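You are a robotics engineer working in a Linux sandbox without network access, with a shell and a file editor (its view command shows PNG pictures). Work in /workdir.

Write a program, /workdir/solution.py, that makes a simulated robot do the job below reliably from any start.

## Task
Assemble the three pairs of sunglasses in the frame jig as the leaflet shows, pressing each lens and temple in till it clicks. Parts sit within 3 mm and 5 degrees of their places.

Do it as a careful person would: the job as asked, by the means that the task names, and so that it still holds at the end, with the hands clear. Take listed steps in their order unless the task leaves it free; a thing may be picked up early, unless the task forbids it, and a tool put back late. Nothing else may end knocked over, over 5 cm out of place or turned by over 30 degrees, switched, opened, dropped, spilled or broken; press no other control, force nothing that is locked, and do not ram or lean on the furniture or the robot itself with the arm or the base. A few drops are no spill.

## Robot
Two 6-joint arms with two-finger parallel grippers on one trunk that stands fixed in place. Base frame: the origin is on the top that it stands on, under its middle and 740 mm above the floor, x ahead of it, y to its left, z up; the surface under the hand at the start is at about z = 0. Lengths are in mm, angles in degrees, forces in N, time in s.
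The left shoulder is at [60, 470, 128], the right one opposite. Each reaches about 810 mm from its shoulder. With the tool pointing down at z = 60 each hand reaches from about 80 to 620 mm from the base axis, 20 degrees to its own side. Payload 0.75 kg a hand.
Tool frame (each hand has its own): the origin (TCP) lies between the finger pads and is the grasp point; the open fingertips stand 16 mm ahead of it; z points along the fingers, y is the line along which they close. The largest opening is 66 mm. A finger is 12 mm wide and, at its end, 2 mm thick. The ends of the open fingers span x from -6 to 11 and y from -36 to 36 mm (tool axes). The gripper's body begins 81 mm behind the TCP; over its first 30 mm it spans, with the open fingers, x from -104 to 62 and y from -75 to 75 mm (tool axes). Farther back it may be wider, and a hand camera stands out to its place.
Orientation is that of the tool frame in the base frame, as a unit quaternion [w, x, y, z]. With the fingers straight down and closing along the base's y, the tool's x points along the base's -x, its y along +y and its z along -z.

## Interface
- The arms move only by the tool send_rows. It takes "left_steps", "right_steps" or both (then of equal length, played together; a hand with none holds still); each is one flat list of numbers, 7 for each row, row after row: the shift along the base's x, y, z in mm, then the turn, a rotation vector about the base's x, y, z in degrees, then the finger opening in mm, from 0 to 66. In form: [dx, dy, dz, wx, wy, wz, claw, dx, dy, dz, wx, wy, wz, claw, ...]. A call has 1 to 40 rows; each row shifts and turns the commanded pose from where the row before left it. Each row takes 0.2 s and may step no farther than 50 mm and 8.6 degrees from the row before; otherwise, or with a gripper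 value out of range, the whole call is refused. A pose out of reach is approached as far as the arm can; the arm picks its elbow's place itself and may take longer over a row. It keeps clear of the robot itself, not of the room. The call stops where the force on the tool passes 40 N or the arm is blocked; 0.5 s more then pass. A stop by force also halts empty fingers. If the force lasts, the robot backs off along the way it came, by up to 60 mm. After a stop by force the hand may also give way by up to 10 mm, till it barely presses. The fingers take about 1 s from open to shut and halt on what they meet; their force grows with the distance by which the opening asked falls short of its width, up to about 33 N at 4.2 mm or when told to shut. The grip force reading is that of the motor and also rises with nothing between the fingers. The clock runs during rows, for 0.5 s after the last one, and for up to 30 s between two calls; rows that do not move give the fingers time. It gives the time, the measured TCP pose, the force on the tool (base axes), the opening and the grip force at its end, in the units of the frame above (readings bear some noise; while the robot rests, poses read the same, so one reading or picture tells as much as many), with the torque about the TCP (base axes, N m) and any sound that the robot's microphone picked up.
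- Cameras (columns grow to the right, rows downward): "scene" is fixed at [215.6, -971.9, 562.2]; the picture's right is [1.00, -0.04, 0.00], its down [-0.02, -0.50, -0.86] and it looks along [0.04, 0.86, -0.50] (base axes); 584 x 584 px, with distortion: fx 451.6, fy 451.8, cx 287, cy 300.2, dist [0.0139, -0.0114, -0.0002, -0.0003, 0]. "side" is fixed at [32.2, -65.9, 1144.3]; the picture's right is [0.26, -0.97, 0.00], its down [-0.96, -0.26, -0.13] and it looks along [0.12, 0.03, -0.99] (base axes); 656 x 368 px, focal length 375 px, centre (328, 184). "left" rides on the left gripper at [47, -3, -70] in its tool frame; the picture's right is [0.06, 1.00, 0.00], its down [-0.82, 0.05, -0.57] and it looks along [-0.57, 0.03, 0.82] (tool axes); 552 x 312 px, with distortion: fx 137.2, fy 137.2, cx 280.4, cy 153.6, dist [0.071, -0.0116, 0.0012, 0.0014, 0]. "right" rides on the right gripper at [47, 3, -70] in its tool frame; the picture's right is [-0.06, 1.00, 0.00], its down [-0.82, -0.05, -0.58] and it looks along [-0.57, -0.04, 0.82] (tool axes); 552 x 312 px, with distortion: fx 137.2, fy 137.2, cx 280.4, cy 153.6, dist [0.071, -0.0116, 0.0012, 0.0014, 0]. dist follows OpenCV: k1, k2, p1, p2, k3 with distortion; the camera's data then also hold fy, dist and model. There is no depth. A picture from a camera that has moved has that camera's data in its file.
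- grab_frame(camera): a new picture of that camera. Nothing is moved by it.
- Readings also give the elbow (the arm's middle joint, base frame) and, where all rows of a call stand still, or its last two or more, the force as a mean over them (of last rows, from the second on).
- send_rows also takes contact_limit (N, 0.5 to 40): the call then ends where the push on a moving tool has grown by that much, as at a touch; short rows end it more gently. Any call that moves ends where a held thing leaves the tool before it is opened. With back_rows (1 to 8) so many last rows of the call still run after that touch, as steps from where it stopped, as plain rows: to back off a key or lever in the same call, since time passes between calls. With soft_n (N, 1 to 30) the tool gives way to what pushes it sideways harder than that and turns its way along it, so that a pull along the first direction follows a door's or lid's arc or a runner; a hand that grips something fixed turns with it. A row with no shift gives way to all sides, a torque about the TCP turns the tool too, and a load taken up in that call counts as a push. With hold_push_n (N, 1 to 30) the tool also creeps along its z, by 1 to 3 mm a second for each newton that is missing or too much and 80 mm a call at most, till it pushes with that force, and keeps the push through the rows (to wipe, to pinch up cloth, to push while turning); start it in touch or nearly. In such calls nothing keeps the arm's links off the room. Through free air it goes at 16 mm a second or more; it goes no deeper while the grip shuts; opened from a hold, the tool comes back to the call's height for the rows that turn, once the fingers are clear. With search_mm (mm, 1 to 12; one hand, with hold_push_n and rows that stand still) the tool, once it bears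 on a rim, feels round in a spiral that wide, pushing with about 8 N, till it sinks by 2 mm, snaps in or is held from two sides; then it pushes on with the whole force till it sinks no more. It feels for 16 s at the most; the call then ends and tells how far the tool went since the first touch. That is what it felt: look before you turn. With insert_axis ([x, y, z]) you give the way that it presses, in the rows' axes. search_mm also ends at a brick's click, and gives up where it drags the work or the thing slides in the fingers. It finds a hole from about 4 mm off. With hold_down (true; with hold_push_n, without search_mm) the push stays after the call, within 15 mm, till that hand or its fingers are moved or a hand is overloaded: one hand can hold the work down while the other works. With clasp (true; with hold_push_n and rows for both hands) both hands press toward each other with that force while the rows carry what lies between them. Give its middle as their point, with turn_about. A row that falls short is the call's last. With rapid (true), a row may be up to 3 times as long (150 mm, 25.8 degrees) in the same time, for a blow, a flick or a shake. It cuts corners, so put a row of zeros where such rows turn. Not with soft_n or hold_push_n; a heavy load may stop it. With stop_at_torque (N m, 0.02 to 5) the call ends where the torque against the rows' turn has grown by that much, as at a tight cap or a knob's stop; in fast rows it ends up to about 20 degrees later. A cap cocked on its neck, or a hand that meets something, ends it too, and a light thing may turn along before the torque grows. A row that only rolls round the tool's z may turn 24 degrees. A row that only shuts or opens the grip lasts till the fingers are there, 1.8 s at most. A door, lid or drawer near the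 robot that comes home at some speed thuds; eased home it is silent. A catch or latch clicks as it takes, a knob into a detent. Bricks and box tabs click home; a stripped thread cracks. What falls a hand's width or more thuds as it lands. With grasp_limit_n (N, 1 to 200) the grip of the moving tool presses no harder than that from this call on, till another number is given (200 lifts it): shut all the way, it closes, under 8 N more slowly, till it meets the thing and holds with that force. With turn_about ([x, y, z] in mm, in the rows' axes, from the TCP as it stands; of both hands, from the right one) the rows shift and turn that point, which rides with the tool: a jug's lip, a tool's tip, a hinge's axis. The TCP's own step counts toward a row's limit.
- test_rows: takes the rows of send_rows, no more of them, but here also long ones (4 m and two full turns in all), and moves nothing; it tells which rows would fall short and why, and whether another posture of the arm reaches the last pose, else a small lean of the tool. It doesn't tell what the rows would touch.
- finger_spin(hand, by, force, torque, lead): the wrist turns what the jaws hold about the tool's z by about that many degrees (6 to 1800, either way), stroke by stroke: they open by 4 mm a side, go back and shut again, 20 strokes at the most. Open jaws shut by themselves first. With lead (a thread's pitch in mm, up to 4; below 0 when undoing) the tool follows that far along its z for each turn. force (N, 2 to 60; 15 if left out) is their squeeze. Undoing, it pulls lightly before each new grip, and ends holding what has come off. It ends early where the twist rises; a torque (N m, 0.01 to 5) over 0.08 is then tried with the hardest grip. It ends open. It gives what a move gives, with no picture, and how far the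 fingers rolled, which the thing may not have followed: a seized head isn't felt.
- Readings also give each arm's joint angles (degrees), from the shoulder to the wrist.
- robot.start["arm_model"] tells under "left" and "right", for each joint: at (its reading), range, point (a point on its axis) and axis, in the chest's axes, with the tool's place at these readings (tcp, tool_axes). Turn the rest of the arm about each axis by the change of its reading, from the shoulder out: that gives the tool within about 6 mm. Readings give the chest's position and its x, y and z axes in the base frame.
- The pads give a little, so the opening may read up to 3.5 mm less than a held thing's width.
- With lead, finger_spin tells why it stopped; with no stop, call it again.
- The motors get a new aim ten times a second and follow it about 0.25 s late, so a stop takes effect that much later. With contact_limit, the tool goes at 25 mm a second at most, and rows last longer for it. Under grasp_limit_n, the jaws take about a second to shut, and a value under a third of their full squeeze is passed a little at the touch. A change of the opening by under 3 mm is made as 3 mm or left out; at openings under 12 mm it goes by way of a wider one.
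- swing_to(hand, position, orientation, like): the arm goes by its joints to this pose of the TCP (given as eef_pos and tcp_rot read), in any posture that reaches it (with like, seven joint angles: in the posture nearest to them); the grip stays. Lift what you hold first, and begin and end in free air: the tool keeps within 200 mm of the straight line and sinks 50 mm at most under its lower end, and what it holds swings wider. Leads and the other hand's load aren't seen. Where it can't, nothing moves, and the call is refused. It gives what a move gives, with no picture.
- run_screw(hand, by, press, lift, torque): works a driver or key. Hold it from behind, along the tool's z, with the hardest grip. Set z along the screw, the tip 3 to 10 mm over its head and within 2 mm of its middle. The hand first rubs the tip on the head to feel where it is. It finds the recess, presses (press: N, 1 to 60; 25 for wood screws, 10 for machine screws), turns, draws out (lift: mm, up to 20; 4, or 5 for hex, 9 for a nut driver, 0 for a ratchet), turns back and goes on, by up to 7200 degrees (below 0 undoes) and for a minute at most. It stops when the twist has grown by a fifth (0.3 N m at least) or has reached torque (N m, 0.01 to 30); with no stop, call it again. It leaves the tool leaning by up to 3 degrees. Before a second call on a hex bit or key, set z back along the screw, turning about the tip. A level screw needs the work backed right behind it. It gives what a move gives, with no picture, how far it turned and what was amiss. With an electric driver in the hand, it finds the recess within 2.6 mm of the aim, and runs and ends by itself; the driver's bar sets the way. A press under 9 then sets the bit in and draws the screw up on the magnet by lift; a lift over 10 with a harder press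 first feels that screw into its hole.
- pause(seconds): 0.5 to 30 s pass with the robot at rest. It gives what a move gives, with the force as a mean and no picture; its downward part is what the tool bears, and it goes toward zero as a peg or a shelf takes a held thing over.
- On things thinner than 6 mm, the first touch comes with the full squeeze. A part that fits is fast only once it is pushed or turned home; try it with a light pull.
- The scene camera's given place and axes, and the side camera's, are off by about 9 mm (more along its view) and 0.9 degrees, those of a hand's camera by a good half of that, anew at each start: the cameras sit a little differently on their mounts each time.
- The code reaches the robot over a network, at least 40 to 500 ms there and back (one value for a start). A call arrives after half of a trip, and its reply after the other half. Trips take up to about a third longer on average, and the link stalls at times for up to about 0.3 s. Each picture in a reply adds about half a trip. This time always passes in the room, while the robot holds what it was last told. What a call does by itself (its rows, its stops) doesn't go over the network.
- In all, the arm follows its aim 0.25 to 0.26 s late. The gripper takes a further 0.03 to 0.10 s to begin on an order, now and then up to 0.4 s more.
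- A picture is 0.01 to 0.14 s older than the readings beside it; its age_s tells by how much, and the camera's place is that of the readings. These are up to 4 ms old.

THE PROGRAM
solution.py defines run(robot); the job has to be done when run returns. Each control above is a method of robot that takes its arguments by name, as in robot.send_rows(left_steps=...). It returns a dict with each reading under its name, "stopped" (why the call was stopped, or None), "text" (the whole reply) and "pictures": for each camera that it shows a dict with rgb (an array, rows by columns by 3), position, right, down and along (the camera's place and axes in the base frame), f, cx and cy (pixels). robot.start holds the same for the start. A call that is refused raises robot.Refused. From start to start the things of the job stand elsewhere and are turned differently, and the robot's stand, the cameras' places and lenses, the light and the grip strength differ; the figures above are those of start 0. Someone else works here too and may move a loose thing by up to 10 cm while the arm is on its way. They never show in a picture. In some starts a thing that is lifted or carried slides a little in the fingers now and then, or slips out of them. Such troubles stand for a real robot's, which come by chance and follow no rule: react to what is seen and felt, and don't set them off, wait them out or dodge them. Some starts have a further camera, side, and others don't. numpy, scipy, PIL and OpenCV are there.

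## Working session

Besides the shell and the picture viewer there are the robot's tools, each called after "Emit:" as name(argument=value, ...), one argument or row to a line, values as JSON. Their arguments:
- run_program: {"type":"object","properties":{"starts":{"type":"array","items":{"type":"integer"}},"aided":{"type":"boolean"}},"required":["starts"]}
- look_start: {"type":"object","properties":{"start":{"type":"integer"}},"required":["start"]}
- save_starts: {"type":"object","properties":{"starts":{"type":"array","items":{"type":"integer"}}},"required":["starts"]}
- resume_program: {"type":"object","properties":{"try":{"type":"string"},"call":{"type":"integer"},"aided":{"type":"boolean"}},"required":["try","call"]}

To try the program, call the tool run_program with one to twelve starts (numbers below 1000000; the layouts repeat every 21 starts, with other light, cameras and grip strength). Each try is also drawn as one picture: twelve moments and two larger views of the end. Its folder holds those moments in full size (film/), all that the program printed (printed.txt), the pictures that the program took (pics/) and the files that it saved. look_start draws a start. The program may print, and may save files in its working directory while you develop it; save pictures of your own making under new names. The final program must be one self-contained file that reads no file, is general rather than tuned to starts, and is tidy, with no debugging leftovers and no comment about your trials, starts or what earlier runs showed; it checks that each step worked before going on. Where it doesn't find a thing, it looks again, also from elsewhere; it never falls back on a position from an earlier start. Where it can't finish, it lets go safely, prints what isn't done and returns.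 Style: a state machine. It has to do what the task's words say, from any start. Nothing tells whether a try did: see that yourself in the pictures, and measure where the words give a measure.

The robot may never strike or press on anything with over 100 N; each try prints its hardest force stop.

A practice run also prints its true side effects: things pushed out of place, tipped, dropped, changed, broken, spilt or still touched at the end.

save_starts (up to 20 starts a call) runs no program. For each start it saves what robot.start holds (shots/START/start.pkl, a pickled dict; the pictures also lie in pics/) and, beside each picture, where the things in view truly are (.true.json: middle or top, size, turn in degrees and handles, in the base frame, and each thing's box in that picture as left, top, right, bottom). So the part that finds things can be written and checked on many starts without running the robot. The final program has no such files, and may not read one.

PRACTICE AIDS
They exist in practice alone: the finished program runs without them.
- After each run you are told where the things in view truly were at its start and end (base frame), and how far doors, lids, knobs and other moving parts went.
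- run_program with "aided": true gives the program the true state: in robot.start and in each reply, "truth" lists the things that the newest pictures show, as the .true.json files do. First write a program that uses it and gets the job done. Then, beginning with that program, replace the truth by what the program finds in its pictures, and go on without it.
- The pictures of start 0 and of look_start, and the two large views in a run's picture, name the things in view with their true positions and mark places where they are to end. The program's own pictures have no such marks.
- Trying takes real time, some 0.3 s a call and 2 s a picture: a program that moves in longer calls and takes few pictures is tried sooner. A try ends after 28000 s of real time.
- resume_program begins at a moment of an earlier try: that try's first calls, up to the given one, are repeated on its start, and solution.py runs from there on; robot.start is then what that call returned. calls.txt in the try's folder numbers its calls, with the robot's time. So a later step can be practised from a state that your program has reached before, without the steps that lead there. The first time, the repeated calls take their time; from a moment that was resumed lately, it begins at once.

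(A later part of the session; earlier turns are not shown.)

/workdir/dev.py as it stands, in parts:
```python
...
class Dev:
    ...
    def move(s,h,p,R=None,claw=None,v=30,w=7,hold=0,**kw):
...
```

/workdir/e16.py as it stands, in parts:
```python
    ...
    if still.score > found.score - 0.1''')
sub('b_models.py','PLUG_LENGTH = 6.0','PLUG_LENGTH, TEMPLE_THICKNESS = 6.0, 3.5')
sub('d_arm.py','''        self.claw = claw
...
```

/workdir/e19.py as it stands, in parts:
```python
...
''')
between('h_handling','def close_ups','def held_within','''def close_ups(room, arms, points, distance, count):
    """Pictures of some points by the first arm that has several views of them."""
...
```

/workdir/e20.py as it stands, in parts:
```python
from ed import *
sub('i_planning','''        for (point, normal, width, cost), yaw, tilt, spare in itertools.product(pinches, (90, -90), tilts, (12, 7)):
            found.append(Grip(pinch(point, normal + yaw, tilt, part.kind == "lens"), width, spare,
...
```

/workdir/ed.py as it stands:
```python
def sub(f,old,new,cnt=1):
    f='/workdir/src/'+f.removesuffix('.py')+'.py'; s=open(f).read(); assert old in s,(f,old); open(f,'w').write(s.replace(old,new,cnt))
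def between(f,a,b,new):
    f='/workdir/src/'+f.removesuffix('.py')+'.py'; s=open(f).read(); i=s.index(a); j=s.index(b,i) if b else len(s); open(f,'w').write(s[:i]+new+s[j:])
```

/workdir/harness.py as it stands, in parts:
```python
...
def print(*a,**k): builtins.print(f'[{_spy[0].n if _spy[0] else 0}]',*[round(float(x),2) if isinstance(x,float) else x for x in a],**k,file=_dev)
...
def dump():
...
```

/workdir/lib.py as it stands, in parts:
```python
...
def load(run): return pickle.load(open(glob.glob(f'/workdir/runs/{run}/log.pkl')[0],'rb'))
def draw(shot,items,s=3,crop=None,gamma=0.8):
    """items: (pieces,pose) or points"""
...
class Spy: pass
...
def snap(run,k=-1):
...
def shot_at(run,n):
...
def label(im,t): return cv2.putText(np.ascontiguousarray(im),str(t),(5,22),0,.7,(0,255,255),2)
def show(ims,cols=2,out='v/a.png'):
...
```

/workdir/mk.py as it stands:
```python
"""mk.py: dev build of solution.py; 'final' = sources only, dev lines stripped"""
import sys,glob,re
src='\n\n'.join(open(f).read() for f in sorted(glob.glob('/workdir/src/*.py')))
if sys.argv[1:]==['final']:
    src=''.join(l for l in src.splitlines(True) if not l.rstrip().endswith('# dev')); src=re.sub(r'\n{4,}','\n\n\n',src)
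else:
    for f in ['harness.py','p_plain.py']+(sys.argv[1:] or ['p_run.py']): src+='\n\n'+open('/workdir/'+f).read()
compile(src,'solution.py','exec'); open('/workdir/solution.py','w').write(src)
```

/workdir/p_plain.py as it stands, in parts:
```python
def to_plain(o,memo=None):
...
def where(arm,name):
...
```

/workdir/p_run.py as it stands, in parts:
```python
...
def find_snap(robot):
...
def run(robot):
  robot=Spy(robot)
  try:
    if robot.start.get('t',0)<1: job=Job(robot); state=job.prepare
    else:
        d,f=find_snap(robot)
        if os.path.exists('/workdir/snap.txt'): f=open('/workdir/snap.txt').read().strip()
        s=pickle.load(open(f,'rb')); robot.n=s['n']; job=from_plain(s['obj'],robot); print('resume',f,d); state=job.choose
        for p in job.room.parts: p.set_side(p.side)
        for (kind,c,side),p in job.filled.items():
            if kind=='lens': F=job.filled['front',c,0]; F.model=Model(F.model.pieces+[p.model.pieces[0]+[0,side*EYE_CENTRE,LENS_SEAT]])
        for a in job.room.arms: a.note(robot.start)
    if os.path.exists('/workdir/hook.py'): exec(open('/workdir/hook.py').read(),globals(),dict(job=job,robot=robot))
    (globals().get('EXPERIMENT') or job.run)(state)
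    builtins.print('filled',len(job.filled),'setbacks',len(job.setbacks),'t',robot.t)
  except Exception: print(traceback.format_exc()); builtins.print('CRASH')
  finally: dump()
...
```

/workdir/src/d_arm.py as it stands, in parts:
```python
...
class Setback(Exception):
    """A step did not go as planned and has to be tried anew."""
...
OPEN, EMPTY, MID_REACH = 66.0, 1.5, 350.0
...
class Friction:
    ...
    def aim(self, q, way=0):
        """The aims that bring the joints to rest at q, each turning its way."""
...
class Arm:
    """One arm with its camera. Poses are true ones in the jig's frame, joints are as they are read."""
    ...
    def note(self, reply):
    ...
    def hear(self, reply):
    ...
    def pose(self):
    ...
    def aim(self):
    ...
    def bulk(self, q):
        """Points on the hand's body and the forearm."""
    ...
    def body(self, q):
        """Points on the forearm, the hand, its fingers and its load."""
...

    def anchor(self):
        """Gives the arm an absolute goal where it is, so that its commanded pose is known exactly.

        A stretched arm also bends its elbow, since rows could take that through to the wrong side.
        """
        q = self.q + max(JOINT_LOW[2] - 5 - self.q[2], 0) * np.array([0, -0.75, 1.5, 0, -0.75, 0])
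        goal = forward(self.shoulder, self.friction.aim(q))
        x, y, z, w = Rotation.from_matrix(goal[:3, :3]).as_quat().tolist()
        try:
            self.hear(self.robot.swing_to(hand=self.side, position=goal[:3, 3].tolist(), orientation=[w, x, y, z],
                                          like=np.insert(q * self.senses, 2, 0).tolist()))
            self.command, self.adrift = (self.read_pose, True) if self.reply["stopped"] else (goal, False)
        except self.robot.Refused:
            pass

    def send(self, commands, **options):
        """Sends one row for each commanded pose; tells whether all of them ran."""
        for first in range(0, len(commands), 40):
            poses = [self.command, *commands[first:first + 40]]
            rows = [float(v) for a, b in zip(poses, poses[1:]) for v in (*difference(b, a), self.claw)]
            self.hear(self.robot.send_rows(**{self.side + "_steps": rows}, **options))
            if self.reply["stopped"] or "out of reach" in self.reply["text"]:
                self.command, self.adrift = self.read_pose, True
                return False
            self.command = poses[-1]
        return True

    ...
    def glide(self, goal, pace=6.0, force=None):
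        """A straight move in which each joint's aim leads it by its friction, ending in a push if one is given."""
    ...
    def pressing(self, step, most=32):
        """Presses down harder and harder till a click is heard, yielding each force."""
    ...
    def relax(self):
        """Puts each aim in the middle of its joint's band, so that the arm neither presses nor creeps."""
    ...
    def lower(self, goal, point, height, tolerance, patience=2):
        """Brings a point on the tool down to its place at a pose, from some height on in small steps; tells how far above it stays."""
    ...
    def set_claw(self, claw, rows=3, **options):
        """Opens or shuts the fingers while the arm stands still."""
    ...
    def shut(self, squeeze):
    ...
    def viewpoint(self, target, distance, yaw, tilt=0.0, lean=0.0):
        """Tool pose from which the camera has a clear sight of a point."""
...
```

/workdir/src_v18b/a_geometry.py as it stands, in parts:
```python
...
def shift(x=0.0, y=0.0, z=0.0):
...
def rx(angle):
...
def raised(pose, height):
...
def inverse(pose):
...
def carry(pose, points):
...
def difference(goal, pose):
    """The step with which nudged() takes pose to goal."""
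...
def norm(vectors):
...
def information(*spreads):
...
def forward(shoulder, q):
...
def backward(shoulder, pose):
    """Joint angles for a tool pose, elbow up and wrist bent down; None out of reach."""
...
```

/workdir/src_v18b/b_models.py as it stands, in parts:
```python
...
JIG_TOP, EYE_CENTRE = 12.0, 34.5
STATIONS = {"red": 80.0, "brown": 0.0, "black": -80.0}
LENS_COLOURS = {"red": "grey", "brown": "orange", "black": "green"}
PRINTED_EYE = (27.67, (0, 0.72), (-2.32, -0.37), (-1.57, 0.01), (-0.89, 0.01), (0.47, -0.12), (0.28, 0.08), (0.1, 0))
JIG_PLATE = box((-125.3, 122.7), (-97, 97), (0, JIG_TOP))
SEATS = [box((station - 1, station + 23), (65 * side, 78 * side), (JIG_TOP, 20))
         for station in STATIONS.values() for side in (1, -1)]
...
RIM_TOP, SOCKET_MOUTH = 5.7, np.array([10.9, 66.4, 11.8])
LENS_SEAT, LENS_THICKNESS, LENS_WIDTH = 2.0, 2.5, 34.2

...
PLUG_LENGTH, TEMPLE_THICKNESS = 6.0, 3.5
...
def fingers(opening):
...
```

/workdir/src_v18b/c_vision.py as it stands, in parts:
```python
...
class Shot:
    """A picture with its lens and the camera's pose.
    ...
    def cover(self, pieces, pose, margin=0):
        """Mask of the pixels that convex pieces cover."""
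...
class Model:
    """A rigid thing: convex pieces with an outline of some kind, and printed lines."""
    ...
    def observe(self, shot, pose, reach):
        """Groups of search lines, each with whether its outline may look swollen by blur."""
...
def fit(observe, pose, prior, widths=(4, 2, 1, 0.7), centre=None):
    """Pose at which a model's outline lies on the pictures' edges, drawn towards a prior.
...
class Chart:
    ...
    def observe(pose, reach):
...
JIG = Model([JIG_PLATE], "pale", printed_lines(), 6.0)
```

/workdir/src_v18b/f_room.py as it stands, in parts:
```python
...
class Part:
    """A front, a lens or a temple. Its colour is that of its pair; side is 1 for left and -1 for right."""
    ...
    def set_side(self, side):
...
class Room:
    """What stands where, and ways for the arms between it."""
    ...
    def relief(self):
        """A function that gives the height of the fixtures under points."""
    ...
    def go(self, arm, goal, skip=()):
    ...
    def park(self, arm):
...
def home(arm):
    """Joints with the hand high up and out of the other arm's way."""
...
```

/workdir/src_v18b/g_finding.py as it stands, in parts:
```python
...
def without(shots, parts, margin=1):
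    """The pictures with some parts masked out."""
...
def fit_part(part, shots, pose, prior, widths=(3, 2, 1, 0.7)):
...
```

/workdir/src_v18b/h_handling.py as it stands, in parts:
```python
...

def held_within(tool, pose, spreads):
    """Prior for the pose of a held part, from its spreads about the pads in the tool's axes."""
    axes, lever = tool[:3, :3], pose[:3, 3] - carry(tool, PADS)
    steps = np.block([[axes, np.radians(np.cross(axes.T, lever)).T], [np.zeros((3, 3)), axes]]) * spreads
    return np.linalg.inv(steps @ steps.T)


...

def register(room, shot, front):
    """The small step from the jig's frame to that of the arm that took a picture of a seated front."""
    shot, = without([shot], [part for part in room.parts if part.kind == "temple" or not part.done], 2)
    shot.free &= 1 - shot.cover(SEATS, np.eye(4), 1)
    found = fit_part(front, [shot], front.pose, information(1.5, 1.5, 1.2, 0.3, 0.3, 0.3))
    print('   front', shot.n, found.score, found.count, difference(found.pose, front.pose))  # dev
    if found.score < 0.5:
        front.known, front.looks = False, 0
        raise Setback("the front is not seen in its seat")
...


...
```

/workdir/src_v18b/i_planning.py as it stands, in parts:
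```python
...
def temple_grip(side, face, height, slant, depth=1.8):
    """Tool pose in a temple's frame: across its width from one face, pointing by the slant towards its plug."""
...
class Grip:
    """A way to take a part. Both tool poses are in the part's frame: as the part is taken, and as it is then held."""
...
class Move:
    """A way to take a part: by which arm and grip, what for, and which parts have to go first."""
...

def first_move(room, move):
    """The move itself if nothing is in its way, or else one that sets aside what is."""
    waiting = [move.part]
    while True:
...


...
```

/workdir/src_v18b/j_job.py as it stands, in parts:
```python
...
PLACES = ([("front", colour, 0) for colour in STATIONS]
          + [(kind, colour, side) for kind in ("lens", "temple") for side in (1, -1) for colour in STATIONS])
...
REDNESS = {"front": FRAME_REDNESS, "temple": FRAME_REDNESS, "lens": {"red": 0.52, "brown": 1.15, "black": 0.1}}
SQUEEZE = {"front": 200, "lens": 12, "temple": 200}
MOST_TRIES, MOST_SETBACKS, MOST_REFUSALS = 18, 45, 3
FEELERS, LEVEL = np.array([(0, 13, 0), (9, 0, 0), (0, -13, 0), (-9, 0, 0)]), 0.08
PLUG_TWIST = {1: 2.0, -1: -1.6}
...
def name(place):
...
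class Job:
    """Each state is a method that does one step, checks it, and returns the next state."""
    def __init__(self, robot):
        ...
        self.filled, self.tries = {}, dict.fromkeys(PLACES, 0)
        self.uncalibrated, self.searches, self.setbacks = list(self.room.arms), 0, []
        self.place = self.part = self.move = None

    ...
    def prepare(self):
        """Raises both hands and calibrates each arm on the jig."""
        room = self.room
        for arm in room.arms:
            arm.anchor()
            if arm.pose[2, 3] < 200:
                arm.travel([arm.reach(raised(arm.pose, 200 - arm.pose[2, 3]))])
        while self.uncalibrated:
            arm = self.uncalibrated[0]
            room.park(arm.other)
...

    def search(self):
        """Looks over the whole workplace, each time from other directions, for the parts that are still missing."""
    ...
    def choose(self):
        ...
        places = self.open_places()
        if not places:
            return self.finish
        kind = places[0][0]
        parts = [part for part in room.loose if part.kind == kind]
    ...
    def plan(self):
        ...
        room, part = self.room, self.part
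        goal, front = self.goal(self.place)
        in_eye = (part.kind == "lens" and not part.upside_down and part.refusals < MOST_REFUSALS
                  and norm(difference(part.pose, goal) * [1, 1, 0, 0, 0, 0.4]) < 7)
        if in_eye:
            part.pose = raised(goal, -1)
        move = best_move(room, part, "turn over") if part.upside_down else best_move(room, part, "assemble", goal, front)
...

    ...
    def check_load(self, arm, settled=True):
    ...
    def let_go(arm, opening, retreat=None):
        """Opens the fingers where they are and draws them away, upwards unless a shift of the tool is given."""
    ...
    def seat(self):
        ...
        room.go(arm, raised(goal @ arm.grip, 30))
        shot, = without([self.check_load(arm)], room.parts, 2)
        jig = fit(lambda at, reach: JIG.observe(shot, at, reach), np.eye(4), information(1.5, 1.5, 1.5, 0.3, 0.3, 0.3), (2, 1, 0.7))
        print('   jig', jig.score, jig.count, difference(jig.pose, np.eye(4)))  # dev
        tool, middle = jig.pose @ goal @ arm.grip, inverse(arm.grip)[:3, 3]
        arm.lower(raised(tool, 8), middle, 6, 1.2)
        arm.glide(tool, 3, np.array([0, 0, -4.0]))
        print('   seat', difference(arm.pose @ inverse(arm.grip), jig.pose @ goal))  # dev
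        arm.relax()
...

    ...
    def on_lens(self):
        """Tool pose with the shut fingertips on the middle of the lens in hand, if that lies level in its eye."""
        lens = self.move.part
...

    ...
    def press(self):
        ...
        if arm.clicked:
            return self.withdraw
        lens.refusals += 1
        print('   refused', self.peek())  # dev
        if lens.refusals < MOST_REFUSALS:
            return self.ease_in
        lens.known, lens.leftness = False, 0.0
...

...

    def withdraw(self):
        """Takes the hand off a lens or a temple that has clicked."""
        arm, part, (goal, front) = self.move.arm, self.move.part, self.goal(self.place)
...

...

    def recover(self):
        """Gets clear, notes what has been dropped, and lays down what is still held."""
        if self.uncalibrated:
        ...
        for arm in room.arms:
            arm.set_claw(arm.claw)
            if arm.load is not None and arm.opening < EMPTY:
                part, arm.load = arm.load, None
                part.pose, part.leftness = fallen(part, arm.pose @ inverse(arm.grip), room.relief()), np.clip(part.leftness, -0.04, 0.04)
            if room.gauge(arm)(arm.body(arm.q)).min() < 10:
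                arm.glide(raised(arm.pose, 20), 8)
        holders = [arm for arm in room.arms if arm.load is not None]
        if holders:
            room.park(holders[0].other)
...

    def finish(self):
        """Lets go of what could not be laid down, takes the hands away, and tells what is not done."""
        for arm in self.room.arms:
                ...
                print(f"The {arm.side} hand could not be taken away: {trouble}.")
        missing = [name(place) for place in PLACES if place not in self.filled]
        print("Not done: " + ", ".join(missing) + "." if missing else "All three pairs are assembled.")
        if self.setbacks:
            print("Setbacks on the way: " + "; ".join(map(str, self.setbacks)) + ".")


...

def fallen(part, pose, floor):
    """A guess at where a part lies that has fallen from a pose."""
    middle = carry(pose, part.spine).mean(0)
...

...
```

```bash
cd /workdir; python - <<'E'
from ed import *
between('d_arm','    def anchor(self):','    def send(self','''    def anchor(self, bend=0):
        """Gives the arm an absolute goal, where it is or with the elbow bent further, so that its commanded pose is known exactly."""
        q = self.q + bend * np.array([0, -0.7, 1, 0, -0.3, 0])
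        goal = forward(self.shoulder, self.friction.aim(q))
        x, y, z, w = Rotation.from_matrix(goal[:3, :3]).as_quat().tolist()
        try:
            self.hear(self.robot.swing_to(hand=self.side, position=goal[:3, 3].tolist(), orientation=[w, x, y, z],
                                          like=np.insert(q * self.senses, 2, 0).tolist()))
            self.command, self.adrift = (self.read_pose, True) if self.reply["stopped"] else (goal, False)
        except self.robot.Refused:
            pass

''')
sub('j_job','''        """Raises both hands and calibrates each arm on the jig."""
        room = self.room
        for arm in room.arms:
            arm.anchor()
''','''        """Raises both hands and calibrates each arm on the jig.

        A stretched arm is first bent in one long swing, since small moves can take its elbow through to the wrong side.
        """
        room = self.room
        for arm in room.arms:
            arm.anchor(70 if arm.q[2] < STRETCHED else 0)
''')
sub('j_job','MOST_TRIES, MOST_SETBACKS, MOST_REFUSALS = 18, 45, 3\n','MOST_TRIES, MOST_SETBACKS, MOST_REFUSALS, MOST_CHECKS = 18, 45, 3, 4\nSTRETCHED, RIDING = 25.0, 2.5\n')
sub('j_job','self.uncalibrated, self.searches, self.setbacks = list(self.room.arms), 0, []','self.uncalibrated, self.searches, self.checks, self.setbacks = list(self.room.arms), 0, 0, []')
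sub('j_job','''        if not places:
            return self.finish
''','''        if not places:
            return self.verify if self.checks < MOST_CHECKS else self.finish
''')
sub('j_job','''        goal, front = self.goal(self.place)
        in_eye =''','''        goal, front = self.goal(self.place)
        if is_upright_at(part, goal):
            self.tries[self.place] += MOST_TRIES // MOST_REFUSALS
            return self.push_anew
        in_eye =''')
sub('j_job','''                return self.withdraw
            arm.glide(raised(arm.pose, 9), 3)
''','''                return self.withdraw
            if arm.opening < EMPTY:
                raise Setback("the fingers have slid off a temple")
            arm.glide(raised(arm.pose, 9), 3)
''')
sub('j_job','''    def withdraw(self):
''','''    def push_anew(self):
        """Takes hold of a temple that stands in its socket, sets it upright, and pushes it and its front home."""
        room, temple, (socket, front) = self.room, self.part, self.goal(self.place)
        self.move = move_to_standing(room, temple)
        arm, held = self.move.arm, self.move.grip.held
        room.park(arm.other)
        arm.claw = self.move.grip.opening
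        room.go(arm, temple.pose @ held @ shift(z=-35))
        shots = without([arm.look()], [part for part in room.parts if part.kind == "temple" and part is not temple])
        found = fit_part(temple, shots, temple.pose, information(1.5, 1.5, 2, 3, 4, 3), (6, 4, 2, 1, 0.7))
        print('   standing', shots[0].n, found.score, found.count, difference(found.pose, temple.pose))  # dev
        if found.score < 0.6:
            if not temple.done:
                temple.pose, temple.known = fallen(temple, temple.pose, room.relief()), False
            raise Setback("a temple does not stand in its socket")
        arm.glide(found.pose @ held @ shift(z=-12))
        arm.glide(found.pose @ held, 3)
        arm.shut(SQUEEZE["temple"])
        print('   shut', arm.opening, difference(arm.pose, found.pose @ held))  # dev
        arm.load, arm.grip, temple.pose = temple, inverse(found.pose) @ arm.pose, found.pose
        if arm.opening > TEMPLE_THICKNESS:
            arm.glide(raised(socket, -PLUG_LENGTH) @ arm.grip, 2, np.array([0, 0, -3.0]))
            for _ in arm.pressing(3, 12 if temple.done else 32):
                print('   F', _, difference(arm.pose @ inverse(arm.grip), socket), arm.reply[arm.side + '_force'], arm.opening, arm.clicked)  # dev
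        if not (arm.clicked or temple.done):
            raise Setback("a temple does not click")
        return self.withdraw

    def withdraw(self):
''')
sub('j_job','''    def recover(self):
''','''    def verify(self):
        """Looks at each pair from both sides; an end that rides on its seat is pushed down by its temple."""
        self.checks += 1
        for (_, colour, _), front in [item for item in self.filled.items() if item[0][0] == "front"]:
            pass
        return self.finish

    def recover(self):
''')
sub('j_job','''            arm.set_claw(arm.claw)
            if arm.load is not None and arm.opening < EMPTY:
''','''            arm.set_claw(arm.claw)
            if arm.load is not None and self.is_in_socket(arm):
                temple, (socket, _) = arm.load, self.goal(self.place)
                arm.relax()
                self.let_go(arm, 0 if arm.opening < EMPTY else 20, shift(z=-40))
                temple.pose, temple.known = raised(socket, -PLUG_LENGTH / 2), True
            if arm.load is not None and arm.opening < EMPTY:
''')
sub('j_job','''    def finish(self):
''','''    def is_in_socket(self, arm):
        """Whether an arm's load is a temple whose plug is in its socket, or was about to be as it left the fingers."""
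        if self.place is None or self.place[0] != "temple":
            return False
        socket, _ = self.goal(self.place)
        plugged = (arm.pose @ inverse(arm.grip))[2, 3] < socket[2, 3] - 2
        return is_upright_at(arm.load, socket) and (plugged or arm.opening < EMPTY)

    def finish(self):
''')
sub('j_job','''def fallen(part, pose, floor):
''','''def is_upright_at(part, socket):
    return part.kind == "temple" and norm(difference(part.pose, socket)) < 18


def fallen(part, pose, floor):
''')
sub('i_planning','''def first_move(room, move):
''','''def move_to_standing(room, temple):
    """The way to take hold of a standing temple from outside, by the arm on its side."""
    arm = room.arms[temple.side < 0]
    gauge = room.gauge(arm, [arm.other])
    for height, slant in itertools.product((35, 45, 60), (30, 38, 22)):
        held = temple_grip(temple.side, temple.side, height, slant, 5)
        joints = [arm.joints(temple.pose @ held @ shift(z=-back)) for back in (0, 40)]
        if all(q is not None and gauge(arm.bulk(q)).min() > 8 for q in joints):
            return Move(temple, arm, Grip(held, 7, 15, 0), "assemble", [])
    raise Setback("a standing temple cannot be reached")


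def first_move(room, move):
''')
E
cat > rebuild.py <<'E'
"""rebuild.py RUN START : job state of a final-build try from its pictures -> v/RUN.pkl"""
import sys,json
from lib import *
run,start=sys.argv[1],sys.argv[2]
F=[f for f in sorted(glob.glob(f'runs/{run}/pics/*.json'),key=lambda f:int(os.path.basename(f).split('_')[0])) if int(os.path.basename(f).split('_')[0])>0]
class R: start=pickle.load(open(f'shots/{start}/start.pkl','rb')); t=0
robot=R(); job=Job(robot); room=job.room; k=[0]
def look(self):
    f=F[k[0]]; k[0]+=1; assert self.side in f,(f,self.side)
    p=json.load(open(f)); p['rgb']=cv2.imread(f[:-4]+'png')[...,::-1]; shot=Shot(p)
    self.q=backward(self.shoulder,shot.pose@inverse(self.read_camera)); self.opening=self.claw
    shot.q,shot.opening,shot.tool,shot.n=self.q,self.opening,self.pose,k[0]
    shot.pose=shot.tool@self.camera; shot.free&=1-shot.cover(fingers(self.opening),shot.tool,2); return shot
Arm.look=look; Room.go=lambda *a:None; Room.park=lambda *a:None; Arm.anchor=lambda *a:None; Arm.travel=lambda *a:None
job.prepare(); job.gather=lambda *a:None; job.search(); del job.gather
room.parts=[]
for place in PLACES:
    kind,c,side=place; p=Part(kind,None,side or -1,c); g,front=job.goal(place)
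    p.pose=g if kind=='front' else raised(g,LENS_SEAT-RIM_TOP if kind=='lens' else -PLUG_LENGTH)
    p.redness,p.leftness,p.quality=REDNESS[kind][c],side,0.9
    room.parts.append(p); job.filled[place]=p; p.done=p.known=True
print({n:difference(f[0],np.eye(4)) for n,f in room.fixtures.items()})
job.robot=Spy()
for a in room.arms: a.robot=job.robot; a.adrift=True
pickle.dump(dict(n=2000,obj=to_plain(job)),open(f'v/{run}.pkl','wb'))
E
(python rebuild.py 067_start318 318 > v/r318.txt 2>&1 &  python rebuild.py 067_start312 312 > v/r312.txt 2>&1; wait); tail -n 5 v/r318.txt v/r312.txt | cut -c1-400
```

```text
==> v/r318.txt <==
calibrated left 7 2.106223936828195 [ 0.   -0.42  0.09  0.36 -0.13  1.08] [358.7   20.76   1.57   0.     0.     0.79] [0.71, 0.76, 0.72, 0.81, 0.73, 0.76, 0.85]
calibrated right 7 1.7380677823821729 [ 0.   -0.54  0.18  1.85  0.98  0.1 ] [348.93  23.16   0.01   0.     0.    -0.36] [0.71, 0.8, 0.69, 0.82, 0.77, 0.81, 0.85]
survey [17, 18, 19, 20, 21, 22, 23, 24, 25, 26, 27, 28, 29, 30]
{'jig': array([0., 0., 0., 0., 0., 0.]), 'leaflet': array([180.  ,   6.  ,   0.  ,  -0.19,  22.  ,   0.99]), 'rest': array([-30.27, 204.41,   0.  ,  -0.  ,  -0.  ,   4.01]), 'tray': array([ -27.69, -200.5 ,    0.  ,    0.  ,   -0.  ,    6.27]), 'holder': array([  24.32, -339.88,    0.  ,   -0.  ,   -0.  ,    0.02])}

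==> v/r312.txt <==
calibrated left 7 1.4817995003809694 [ 0.    0.27  0.01  0.2  -1.27  0.65] [361.61 -28.75  -1.75   0.     0.     0.01] [0.68, 0.77, 0.68, 0.71, 0.72, 0.74, 0.78]
calibrated right 7 1.7440780261165039 [ 0.   -0.1  -0.31 -0.14  1.97 -1.23] [351.44 -30.46   1.27   0.     0.    -0.29] [0.61, 0.73, 0.63, 0.67, 0.66, 0.75, 0.77]
survey [17, 18, 19, 20, 21, 22, 23, 24, 25, 26, 27, 28, 29, 30]
{'jig': array([0., 0., 0., 0., 0., 0.]), 'leaflet': array([177.  ,   3.  ,   0.  ,   0.19,  22.  ,  -0.99]), 'rest': array([ -7.22, 212.19,   0.  ,   0.  ,  -0.  ,   0.36]), 'tray': array([ -12.64, -210.33,    0.  ,    0.  ,   -0.  ,    0.52]), 'holder': array([ -33.89, -355.57,    0.  ,   -0.  ,   -0.  ,   -2.77])}
```

```bash
cd /workdir; python - <<'E'
from ed import *
between('j_job','    def verify(self):','    def recover(self):','''    def verify(self):
        """Looks at each pair from both sides; an end that rides on its seat is pushed down by its temple."""
        room, self.checks = self.room, self.checks + 1
        fronts = {place: part for place, part in self.filled.items() if place[0] == "front"}
        shots = [side_views(room, arm, fronts.values()) for arm in room.arms]
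        self.unseated = []
        for (place, front), *views in zip(fronts.items(), *shots):
            found = measure_seating(room, front, sum(views, []))
            rises = {side: (carry(found.pose, (11, 66 * side, 0)) - carry(front.pose, (11, 66 * side, 0)))[2] for side in (1, -1)}
            print('   seating', place, [shot.n for shot in sum(views, [])], found.score, found.count, difference(found.pose, front.pose), rises)  # dev
            handle = "temple", place[1], max(rises, key=rises.get)
            if found.score < 0.5 or max(rises.values()) > RIDING:
                self.unseated.append(place)
                if found.score > 0.5 and handle in self.filled:
                    self.place, self.part = handle, self.filled[handle]
                    self.part.pose = found.pose @ inverse(front.pose) @ raised(self.goal(handle)[0], -PLUG_LENGTH)
        return self.push_anew if self.place is not None and self.checks < MOST_CHECKS else self.finish

''')
sub('j_job','self.uncalibrated, self.searches, self.checks, self.setbacks = list(self.room.arms), 0, 0, []','self.uncalibrated, self.unseated, self.setbacks = list(self.room.arms), [], []\n        self.searches = self.checks = 0')
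sub('j_job','''        missing = [name(place) for place in PLACES if place not in self.filled]
''','''        missing = [name(place) for place in PLACES if place not in self.filled or place in self.unseated]
''')
sub('j_job','''"; ".join(map(str, self.setbacks))''','''"; ".join(dict.fromkeys(map(str, self.setbacks)))''')
sub('j_job','''middle of the lens in hand, if that lies level in its eye."""''','''middle of the current lens, if that lies level in its eye."""''')
sub('h_handling','''def held_within(tool, pose, spreads):
''','''def side_views(room, arm, fronts):
    """For each front a list with a picture of its end on the arm's side, if there is a free view of that."""
    room.park(arm.other)
    arm.claw, gauge, shots = OPEN, room.gauge(arm), []
    for front in fronts:
        end = carry(front.pose, (0, 50 * arm.sign, 0))
        views = (arm.joints(arm.viewpoint(end, distance, -90 * arm.sign, tilt))
                 for distance, tilt in itertools.product((150, 180, 220), (45, 55, 35)))
        q = next((q for q in views if q is not None and gauge(arm.body(q)).min() > 20), None)
        if q is not None:
            room.go(arm, q)
        shots.append([] if q is None else [arm.look()])
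    return shots


def measure_seating(room, front, shots):
    """Fits a front that may lie in its seats or have either end raised."""
    shots = without(shots, [part for part in room.parts if part.kind == "temple"], 2)
    for shot in shots:
        shot.free &= 1 - shot.cover(SEATS, np.eye(4), 1)
    starts = [front.pose @ shift(z=3 * abs(side)) @ rx(2.6 * side) for side in (0, 1, -1)]
    return max((fit_part(front, shots, pose, information(2, 2, 3, 3, 2, 2)) for pose in starts), key=lambda found: found.score)


def held_within(tool, pose, spreads):
''')
sub('b_models','LENS_COLOURS = {"red": "grey", "brown": "orange", "black": "green"}\n','LENS_COLOURS = {"red": "grey", "brown": "orange", "black": "green"}  # dev\n')
sub('b_models','LENS_SEAT, LENS_THICKNESS, LENS_WIDTH = 2.0, 2.5, 34.2','LENS_SEAT, LENS_THICKNESS = 2.0, 2.5')
E
grep -n LENS_WIDTH src/* hook*.py p_*.py | head -3
python - <<'E'
s=open('/workdir/p_run.py').read()
s=s.replace("d,f=find_snap(robot)\n","d,f=find_snap(robot) or (0,None)\n").replace("        for a in job.room.arms: a.note(robot.start)\n","        for a in job.room.arms: a.senses=np.where([1,0,0,1,0,1],-a.sign,1); a.note(robot.start)\n        job.checks,job.unseated=0,[]\n").replace("(globals().get('EXPERIMENT') or job.run)(state)","(globals().get('EXPERIMENT') or job.run)(globals().get('STATE') or state)")
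open('/workdir/p_run.py','w').write(s)
E
echo /workdir/v/067_start318.pkl > snap.txt
cat > hook.py <<'E'
globals()['MOST_SETBACKS']=8
arm=job.room.arms[1]; job.place=('temple','black',-1); t=job.part=job.filled.pop(job.place); t.done=t.known=False
g,_=job.goal(job.place); t.pose=raised(g,7); arm.load=t; arm.grip=temple_grip(-1,-1,35,30); arm.claw=0
job.move=Move(t,arm,None,'assemble',[])
for a in job.room.arms: a.command=a.read_pose
globals()['STATE']=job.recover
E
python mk.py
```

```text
(no output)
```

Emit:
resume_program(
  try="067_start318",
  call=977,
  aided=true,
)

```text
start 318: the program ran to its end; ended at 1729 s after 69 calls; force stops 0; side effects: none; picture: runs/073_start318/film.png
truly, at the start (base frame, mm): black sunglass front middle [311.0, -17.0, 18.0], turned 175.0 degrees; brown sunglass front middle [328.0, 274.0, 23.0], turned -180.0 degrees; red sunglass front middle [293.0, 81.0, 24.0], turned 179.0 degrees; green left-hand lens middle [397.0, -138.0, 25.0], turned -85.0 degrees; green right-hand lens middle [404.0, -211.0, 25.0], turned -85.0 degrees; orange left-hand lens middle [246.0, -151.0, 25.0], turned -85.0 degrees; orange right-hand lens middle [253.0, -225.0, 25.0], turned -85.0 degrees; grey left-hand lens middle [322.0, -145.0, 25.0], turned -85.0 degrees; grey right-hand lens middle [328.0, -218.0, 25.0], turned -85.0 degrees; black left-hand plug-in temple middle [156.0, -301.0, 4.0], turned 64.0 degrees; black right-hand plug-in temple middle [413.0, -449.0, 3.0], turned 115.0 degrees; brown left-hand plug-in temple middle [552.0, -243.0, 4.0], turned -117.0 degrees; brown right-hand plug-in temple middle [393.0, -455.0, 12.0], turned 124.0 degrees; red left-hand plug-in temple middle [585.0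, -316.0, 4.0], turned -30.0 degrees; red right-hand plug-in temple middle [552.0, -384.0, 3.0], turned 179.0 degrees; cotton mop middle [415.0, 490.0, 9.0], turned -90.0 degrees
truly, at the end (base frame, mm): black sunglass front middle [276.0, 21.0, 18.0], turned -90.0 degrees; brown sunglass front middle [356.0, 20.0, 18.0], turned -90.0 degrees; red sunglass front middle [436.0, 19.0, 18.0], turned -90.0 degrees; green left-hand lens middle [275.0, 55.0, 15.0], turned -90.0 degrees; green right-hand lens middle [275.0, -14.0, 15.0], turned -90.0 degrees; orange left-hand lens middle [355.0, 55.0, 15.0], turned -90.0 degrees; orange right-hand lens middle [355.0, -14.0, 15.0], turned -90.0 degrees; grey left-hand lens middle [435.0, 54.0, 15.0], turned -90.0 degrees; grey right-hand lens middle [435.0, -15.0, 15.0], turned -90.0 degrees; black left-hand plug-in temple middle [271.0, 81.0, 92.0], turned -91.0 degrees; black right-hand plug-in temple middle [271.0, -39.0, 92.0], turned -92.0 degrees; brown left-hand plug-in temple middle [351.0, 81.0, 92.0], turned -90.0 degrees; brown right-hand plug-in temple middle [351.0, -39.0, 92.0], turned -93.0 degrees; red left-hand plug-in temple middle [431.0, 80.0, 92.0], turned -90.0 degrees; red right-hand plug-in temple middle [431.0, -41.0, 92.0], turned -90.0 degrees; temple holder middle [375.0, -322.0, 17.0], turned -90.0 degrees
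filled 15 setbacks 0 t 1728.9
```

```bash
cd /workdir; cp final_066.py solution.py; cat runs/$(ls runs | tail -1)/dev.txt | cut -c1-220
```

```text
[2000] resume /workdir/v/067_start318.pkl 0
[2000] RECOVER t 1603.7 cpu 0.3
[2005] CHOOSE t 1610.5 cpu 0.33
[2005] PLAN t 1610.5 cpu 0.33
[2005] PUSH_ANEW t 1610.5 cpu 0.33
[2011]    standing 2011 0.8 69 [ 0.49 -1.57 -3.36 -1.71 -1.46 -1.61]
[2014]    shut 6.6 [ 0.77  1.56  0.16  0.02 -0.28  0.03]
[2016]    F 3 [ 0.48 -0.64 -7.05 -0.04  0.45 -0.13] [-0.9, -2.1, 8.4] 6.6 False
[2017]    F 6 [ 0.58 -0.56 -7.14 -0.04  0.63 -0.38] [-0.3, -2.5, 13.6] 6.6 False
[2018]    F 9 [ 0.47 -0.75 -7.29 -0.18  0.74 -0.44] [-1.6, 0.2, 14.0] 6.6 False
[2019]    >> t=1633.8 heard: snap
[2019]    F 12 [ 0.24 -1.1  -8.01 -0.64  0.46 -0.53] [-1.2, -0.5, 19.0] 6.6 True
[2019] WITHDRAW t 1633.8 cpu 0.74
[2022] DONE the black pair's right temple
[2022] CHOOSE t 1638.3 cpu 0.76
[2022] VERIFY t 1638.3 cpu 0.76
[2038]    seating ('front', 'red', 0) [2026, 2034] 0.95 119 [-0.19  1.85  1.94  0.25 -1.92  0.04] {1: np.float64(2.595758264871119), -1: np.float64(2.0307630321985357)}
[2038]    seating ('front', 'brown', 0) [2028, 2036] 0.97 117 [ 0.46  1.55  0.13  0.03 -1.39 -0.03] {1: np.float64(0.4374095616453104), -1: np.float64(0.3572677497923795)}
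[2038]    seating ('front', 'black', 0) [2030, 2038] 0.97 121 [ 0.54  1.79 -2.03  0.17 -0.   -0.12] {1: np.float64(-1.8356352307435984), -1: np.float64(-2.2244494283704785)}
[2038] PUSH_ANEW t 1670.7 cpu 1.62
[2042]    standing 2042 0.83 96 [-0.3   1.38 -1.77  1.36  2.06  3.03]
[2045]    shut 6.6 [ 1.1  -0.98 -0.84 -0.2   0.17 -0.04]
[2047]    F 3 [-0.26  1.64 -5.17 -0.06  0.19 -0.03] [-1.2, 3.2, 8.9] 6.6 False
[2048]    F 6 [-0.29  1.72 -5.27 -0.09  0.15  0.11] [0.1, 2.8, 13.1] 6.6 False
[2049]    F 9 [-0.27  1.61 -5.37 -0.1   0.11  0.16] [1.1, 1.7, 16.0] 6.6 False
[2050]    F 12 [-0.32  1.81 -5.41  0.14  0.24  0.45] [-3.5, 4.5, 19.1] 6.6 False
[2050] WITHDRAW t 1695.4 cpu 1.81
[2053] DONE the red pair's left temple
[2053] CHOOSE t 1699.9 cpu 1.83
[2053] VERIFY t 1699.9 cpu 1.83
[2067]    seating ('front', 'red', 0) [2055, 2063] 0.96 126 [ 0.38  0.85  0.96  0.58  1.4  -0.02] {1: np.float64(1.3576826476851718), -1: np.float64(0.018774891115725723)}
[2067]    seating ('front', 'brown', 0) [2057, 2065] 0.93 119 [ 0.43  1.77  0.13  0.22 -1.6  -0.21] {1: np.float64(0.6880170513635715), -1: np.float64(0.17717078732326286)}
[2067]    seating ('front', 'black', 0) [2059, 2067] 0.96 117 [ 0.49  1.64 -1.56  0.2  -1.02 -0.22] {1: np.float64(-1.136234114751149), -1: np.float64(-1.594413008003599)}
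[2069] All three pairs are assembled.
[2069] cpu 2.69 t 1728.9
```

```bash
cd /workdir; grep -n "^JIG = " src/*.py; cat > t107.py <<'E'
from lib import *
import sys
run=sys.argv[1]; ids=list(map(int,sys.argv[2:])); job=snap(run); room=job.room
for p in room.parts: p.set_side(p.side)
ims=[]
for n in ids:
    s=shot_at(run,n); m,=without([s],room.parts,2); m.free&=1-m.cover(SEATS,np.eye(4),1)
    jig=fit(lambda at, reach: JIG.observe(m, at, reach), np.eye(4), information(2,2,2,1,1,1), (3,2,1,0.7))
    print(n,s.side,round(jig.score,2),jig.count,difference(jig.pose,np.eye(4)))
    ims.append(label(draw(s,[carry(jig.pose,JIG.lines[0]),(JIG.pieces,jig.pose)],2)[:420,200:904],n))
show(ims,3)
E
python t107.py 073_start318 2026 2028 2030 2034 2036 2038
```

```text
src/c_vision.py:298:JIG = Model([JIG_PLATE], "pale", printed_lines(), 6.0)
2026 left 0.89 48 [ 0.55 -0.15  0.55  0.09 -0.12  0.03]
2028 left 0.88 63 [ 0.15  1.41 -0.41  0.04 -0.08 -0.04]
2030 left 0.74 55 [ 0.17  2.52 -1.09  0.04 -0.1  -0.06]
2034 right 0.89 54 [ 0.19  1.3   2.03 -0.2  -0.09  0.08]
2036 right 0.89 69 [ 0.94  1.13  0.17 -0.03  0.39 -0.04]
2038 right 0.84 42 [-0.31 -0.79 -1.18 -0.23  0.31  0.12]
```

View /workdir/v/a.png

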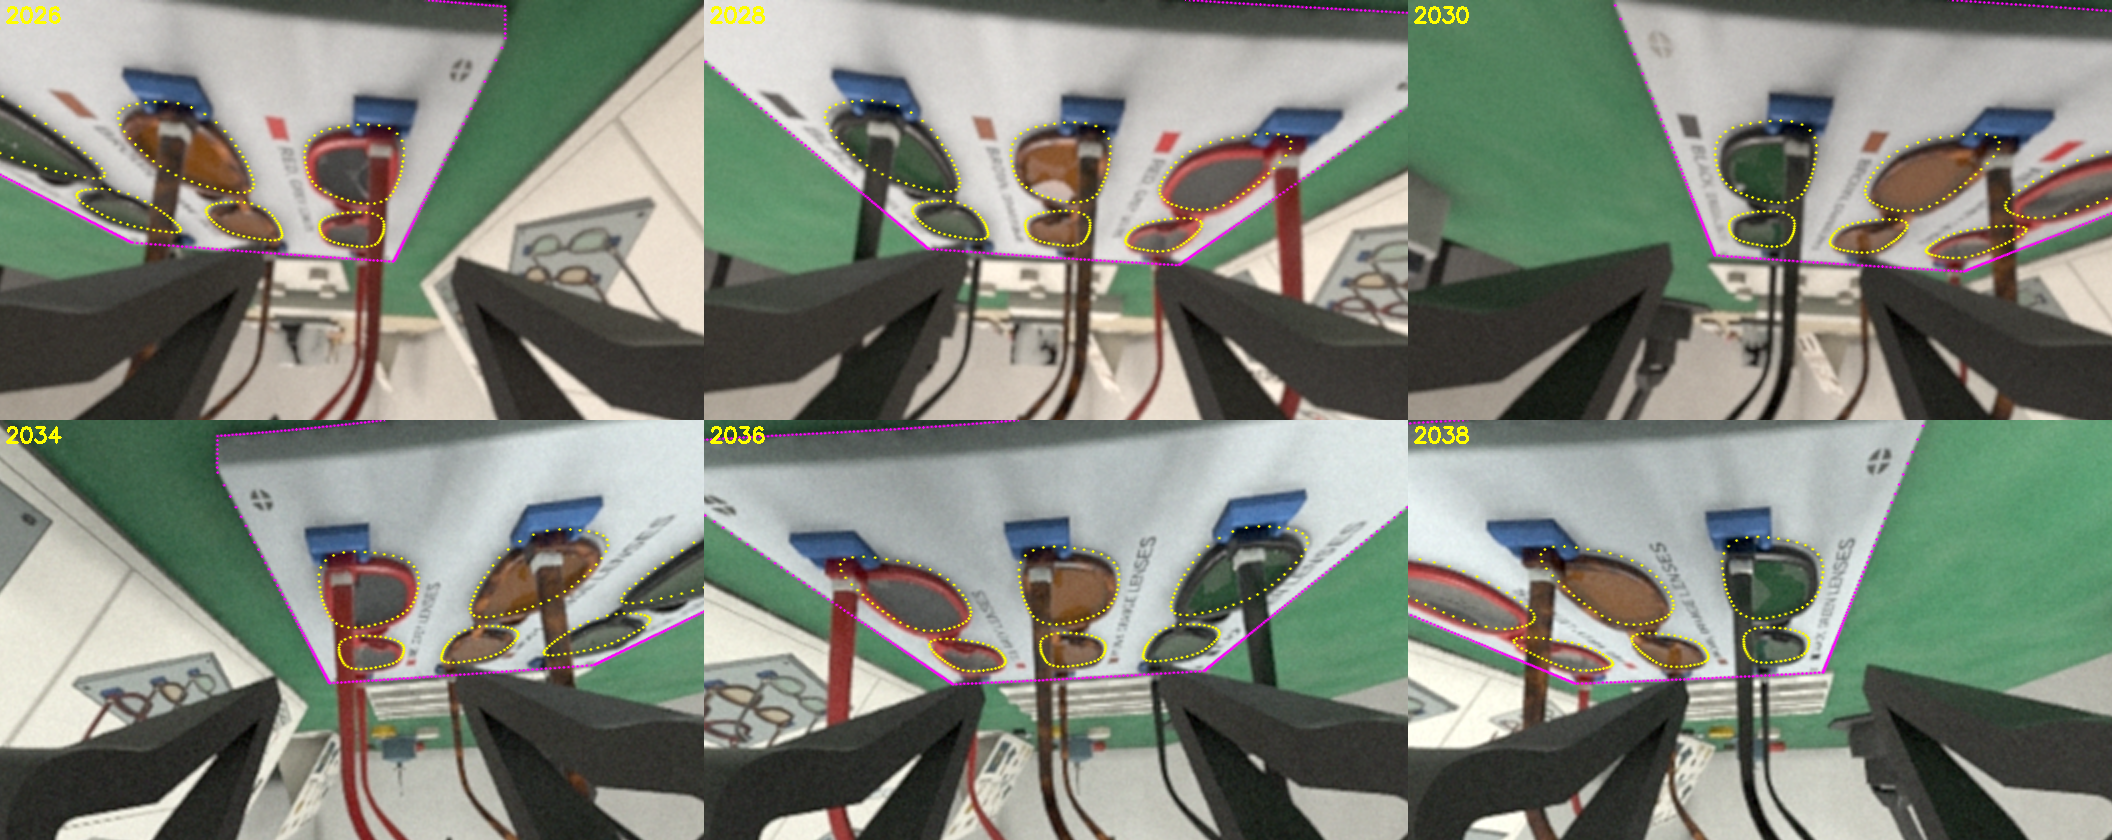

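```bash
cd /workdir; python - <<'E'
from ed import *
between('h_handling','def measure_seating(','def held_within(','''def measure_seating(room, front, shots):
    """Fits a front that may lie in its seats or have either end raised; each picture is first aligned with the jig."""
    shots = without(shots, [part for part in room.parts if part.kind == "temple"], 2)
    for shot in shots:
        shot.free &= 1 - shot.cover(SEATS, np.eye(4), 1)
        shot.pose = inverse(jig_as_seen(room, shot, 1.0)) @ shot.pose
    starts = [front.pose @ shift(z=3 * abs(side)) @ rx(2.6 * side) for side in (0, 1, -1)]
    return max((fit_part(front, shots, pose, information(2, 2, 3, 3, 1, 2)) for pose in starts), key=lambda found: found.score)


''')
sub('h_handling','''def register(room, shot, front):
''','''def jig_as_seen(room, shot, turn):
    """The small step from the jig's frame to that of the arm that took a picture, which may have turned by about so much."""
    shot, = without([shot], room.parts, 2)
    found = fit(lambda at, reach: JIG.observe(shot, at, reach), np.eye(4), information(1.5, 1.5, 1.5, turn, turn, turn), (2, 1, 0.7))
    print('   jig', found.score, found.count, difference(found.pose, np.eye(4)))  # dev
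    return found.pose


def register(room, shot, front):
''')
between('j_job','        shot, = without([self.check_load(arm)], room.parts, 2)\n','        arm.lower(raised(tool, 8)','''        seen = jig_as_seen(room, self.check_load(arm), 0.3) @ goal
        tool, middle = seen @ arm.grip, inverse(arm.grip)[:3, 3]
''')
sub('j_job',"difference(arm.pose @ inverse(arm.grip), jig.pose @ goal))","difference(arm.pose @ inverse(arm.grip), seen))")
E
cat > t108.py <<'E'
from lib import *
import sys
run=sys.argv[1]; job=snap(run); room=job.room
for p in room.parts: p.set_side(p.side)
for (kind,c,side),p in job.filled.items():
    if kind=='lens': F=job.filled['front',c,0]; F.model=Model(F.model.pieces+[p.model.pieces[0]+[0,side*EYE_CENTRE,LENS_SEAT]])
import re
_p=print; print=lambda *a,**k:None
for l in open(f'runs/{run}/dev.txt'):
    m=re.search(r"seating \('front', '(\w+)', 0\) (\[.*?\])",l)
    if m:
        front=job.filled['front',m[1],0]; f=measure_seating(room,front,[shot_at(run,n) for n in eval(m[2])])
        _p(m[1],m[2],round(f.score,2),difference(f.pose,front.pose),[round(float((carry(f.pose,(11,66*s,0))-carry(front.pose,(11,66*s,0)))[2]),1) for s in (1,-1)])
E
python t108.py 073_start318
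echo /workdir/v/067_start312.pkl > snap.txt
cat > hook.py <<'E'
globals()['MOST_SETBACKS']=8
for a in job.room.arms: a.command=a.read_pose; a.claw=a.opening
E
python mk.py
```

```text
   jig 0.8985935284515953 50 [ 0.5  -0.13  0.58  0.11 -0.15  0.03]
   jig 0.8628546931796647 56 [ 0.36  1.86  1.79 -0.17  0.09  0.11]
red [2026, 2034] 0.97 [-0.8   0.42 -0.11  0.31 -1.3  -0.01] [0.5, -0.2]
   jig 0.8937996779067585 60 [ 0.71  1.09 -0.38  0.03  0.15 -0.02]
   jig 0.8902902224605731 69 [ 0.75  1.05  0.19 -0.03  0.33 -0.05]
brown [2028, 2036] 0.96 [-0.35  0.07  0.07  0.01 -0.75 -0.05] [0.2, 0.2]
   jig 0.8312691833175551 50 [ 0.46  2.39 -0.81 -0.07  0.03  0.08]
   jig 0.8407340110075268 42 [-0.08 -0.72 -0.98 -0.16  0.42  0.09]
black [2030, 2038] 0.96 [ 0.3   0.55 -0.5  -0.01  0.24 -0.04] [-0.6, -0.5]
   jig 0.9093766485992975 48 [ 0.66  0.14  0.55  0.01 -0.08  0.02]
   jig 0.8664166346470618 48 [ 0.24  1.29  2.15 -0.16 -0.2  -0.21]
red [2055, 2063] 0.96 [ 0.16 -0.67 -0.24  0.1  -0.59  0.42] [-0.0, -0.2]
   jig 0.8437064098480923 49 [ 0.91  1.3  -0.56  0.02  0.28 -0.23]
   jig 0.8803078116662654 57 [ 0.09  0.42  0.14 -0.22  0.2   0.12]
brown [2057, 2065] 0.96 [-0.23  0.25  0.31  0.19 -0.46  0.27] [0.6, 0.2]
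   jig 0.7949051391766188 64 [ 0.06  2.31 -1.17 -0.11 -0.13 -0.01]
   jig 0.8263064401263828 45 [-0.21 -0.53 -0.64  0.04  0.27  0.06]
black [2059, 2067] 0.96 [ 0.61  0.01  0.14  0.09 -0.49 -0.1 ] [0.3, 0.1]
```

Emit:
resume_program(
  try="067_start312",
  call=941,
  aided=true,
)

```text
start 312: the program ran to its end; ended at 1872 s after 96 calls; force stops 0; side effects: none; picture: runs/074_start312/film.png
truly, at the start (base frame, mm): black sunglass front middle [230.0, 160.0, 21.0], turned -176.0 degrees; brown sunglass front middle [307.0, -10.0, 18.0], turned 48.0 degrees; red sunglass front middle [439.0, 5.0, 22.0], turned -90.0 degrees; green left-hand lens middle [418.0, -204.0, 25.0], turned -90.0 degrees; green right-hand lens middle [419.0, -278.0, 25.0], turned -90.0 degrees; orange left-hand lens middle [266.0, -205.0, 25.0], turned -90.0 degrees; orange right-hand lens middle [267.0, -279.0, 25.0], turned -90.0 degrees; grey left-hand lens middle [342.0, -205.0, 25.0], turned -90.0 degrees; grey right-hand lens middle [343.0, -278.0, 25.0], turned -90.0 degrees; black left-hand plug-in temple middle [354.0, -133.0, 4.0], turned 58.0 degrees; black right-hand plug-in temple middle [517.0, -310.0, 6.0], turned -121.0 degrees; brown left-hand plug-in temple middle [476.0, -108.0, 4.0], turned 138.0 degrees; brown right-hand plug-in temple middle [286.0, -487.0, 3.0], turned 25.0 degrees; red left-hand plug-in temple middle [193.0, -249.0, 4.0], turned -26.0 degrees; red right-hand plug-in temple middle [435.0, -401.0, 3.0], turned -48.0 degrees; cotton mop middle [415.0, 440.0, 9.0], turned -90.0 degrees
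truly, at the end (base frame, mm): black sunglass front middle [282.0, -31.0, 23.0], turned -92.0 degrees; brown sunglass front middle [356.0, -30.0, 18.0], turned -90.0 degrees; red sunglass front middle [436.0, -30.0, 18.0], turned -90.0 degrees; green left-hand lens middle [283.0, 3.0, 20.0], turned -91.0 degrees; green right-hand lens middle [281.0, -66.0, 20.0], turned -92.0 degrees; orange left-hand lens middle [355.0, 5.0, 15.0], turned -90.0 degrees; orange right-hand lens middle [355.0, -65.0, 15.0], turned -90.0 degrees; grey left-hand lens middle [435.0, 5.0, 15.0], turned -90.0 degrees; grey right-hand lens middle [435.0, -64.0, 15.0], turned -90.0 degrees; black left-hand plug-in temple middle [265.0, 29.0, 94.0], turned -92.0 degrees; black right-hand plug-in temple middle [262.0, -91.0, 94.0], turned -94.0 degrees; brown left-hand plug-in temple middle [351.0, 30.0, 92.0], turned -90.0 degrees; brown right-hand plug-in temple middle [351.0, -90.0, 92.0], turned -90.0 degrees; red left-hand plug-in temple middle [431.0, 31.0, 92.0], turned -90.0 degrees; red right-hand plug-in temple middle [431.0, -89.0, 92.0], turned -93.0 degrees; temple holder middle [321.0, -387.0, 17.0], turned -93.0 degrees
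filled 15 setbacks 1 t 1871.4
```

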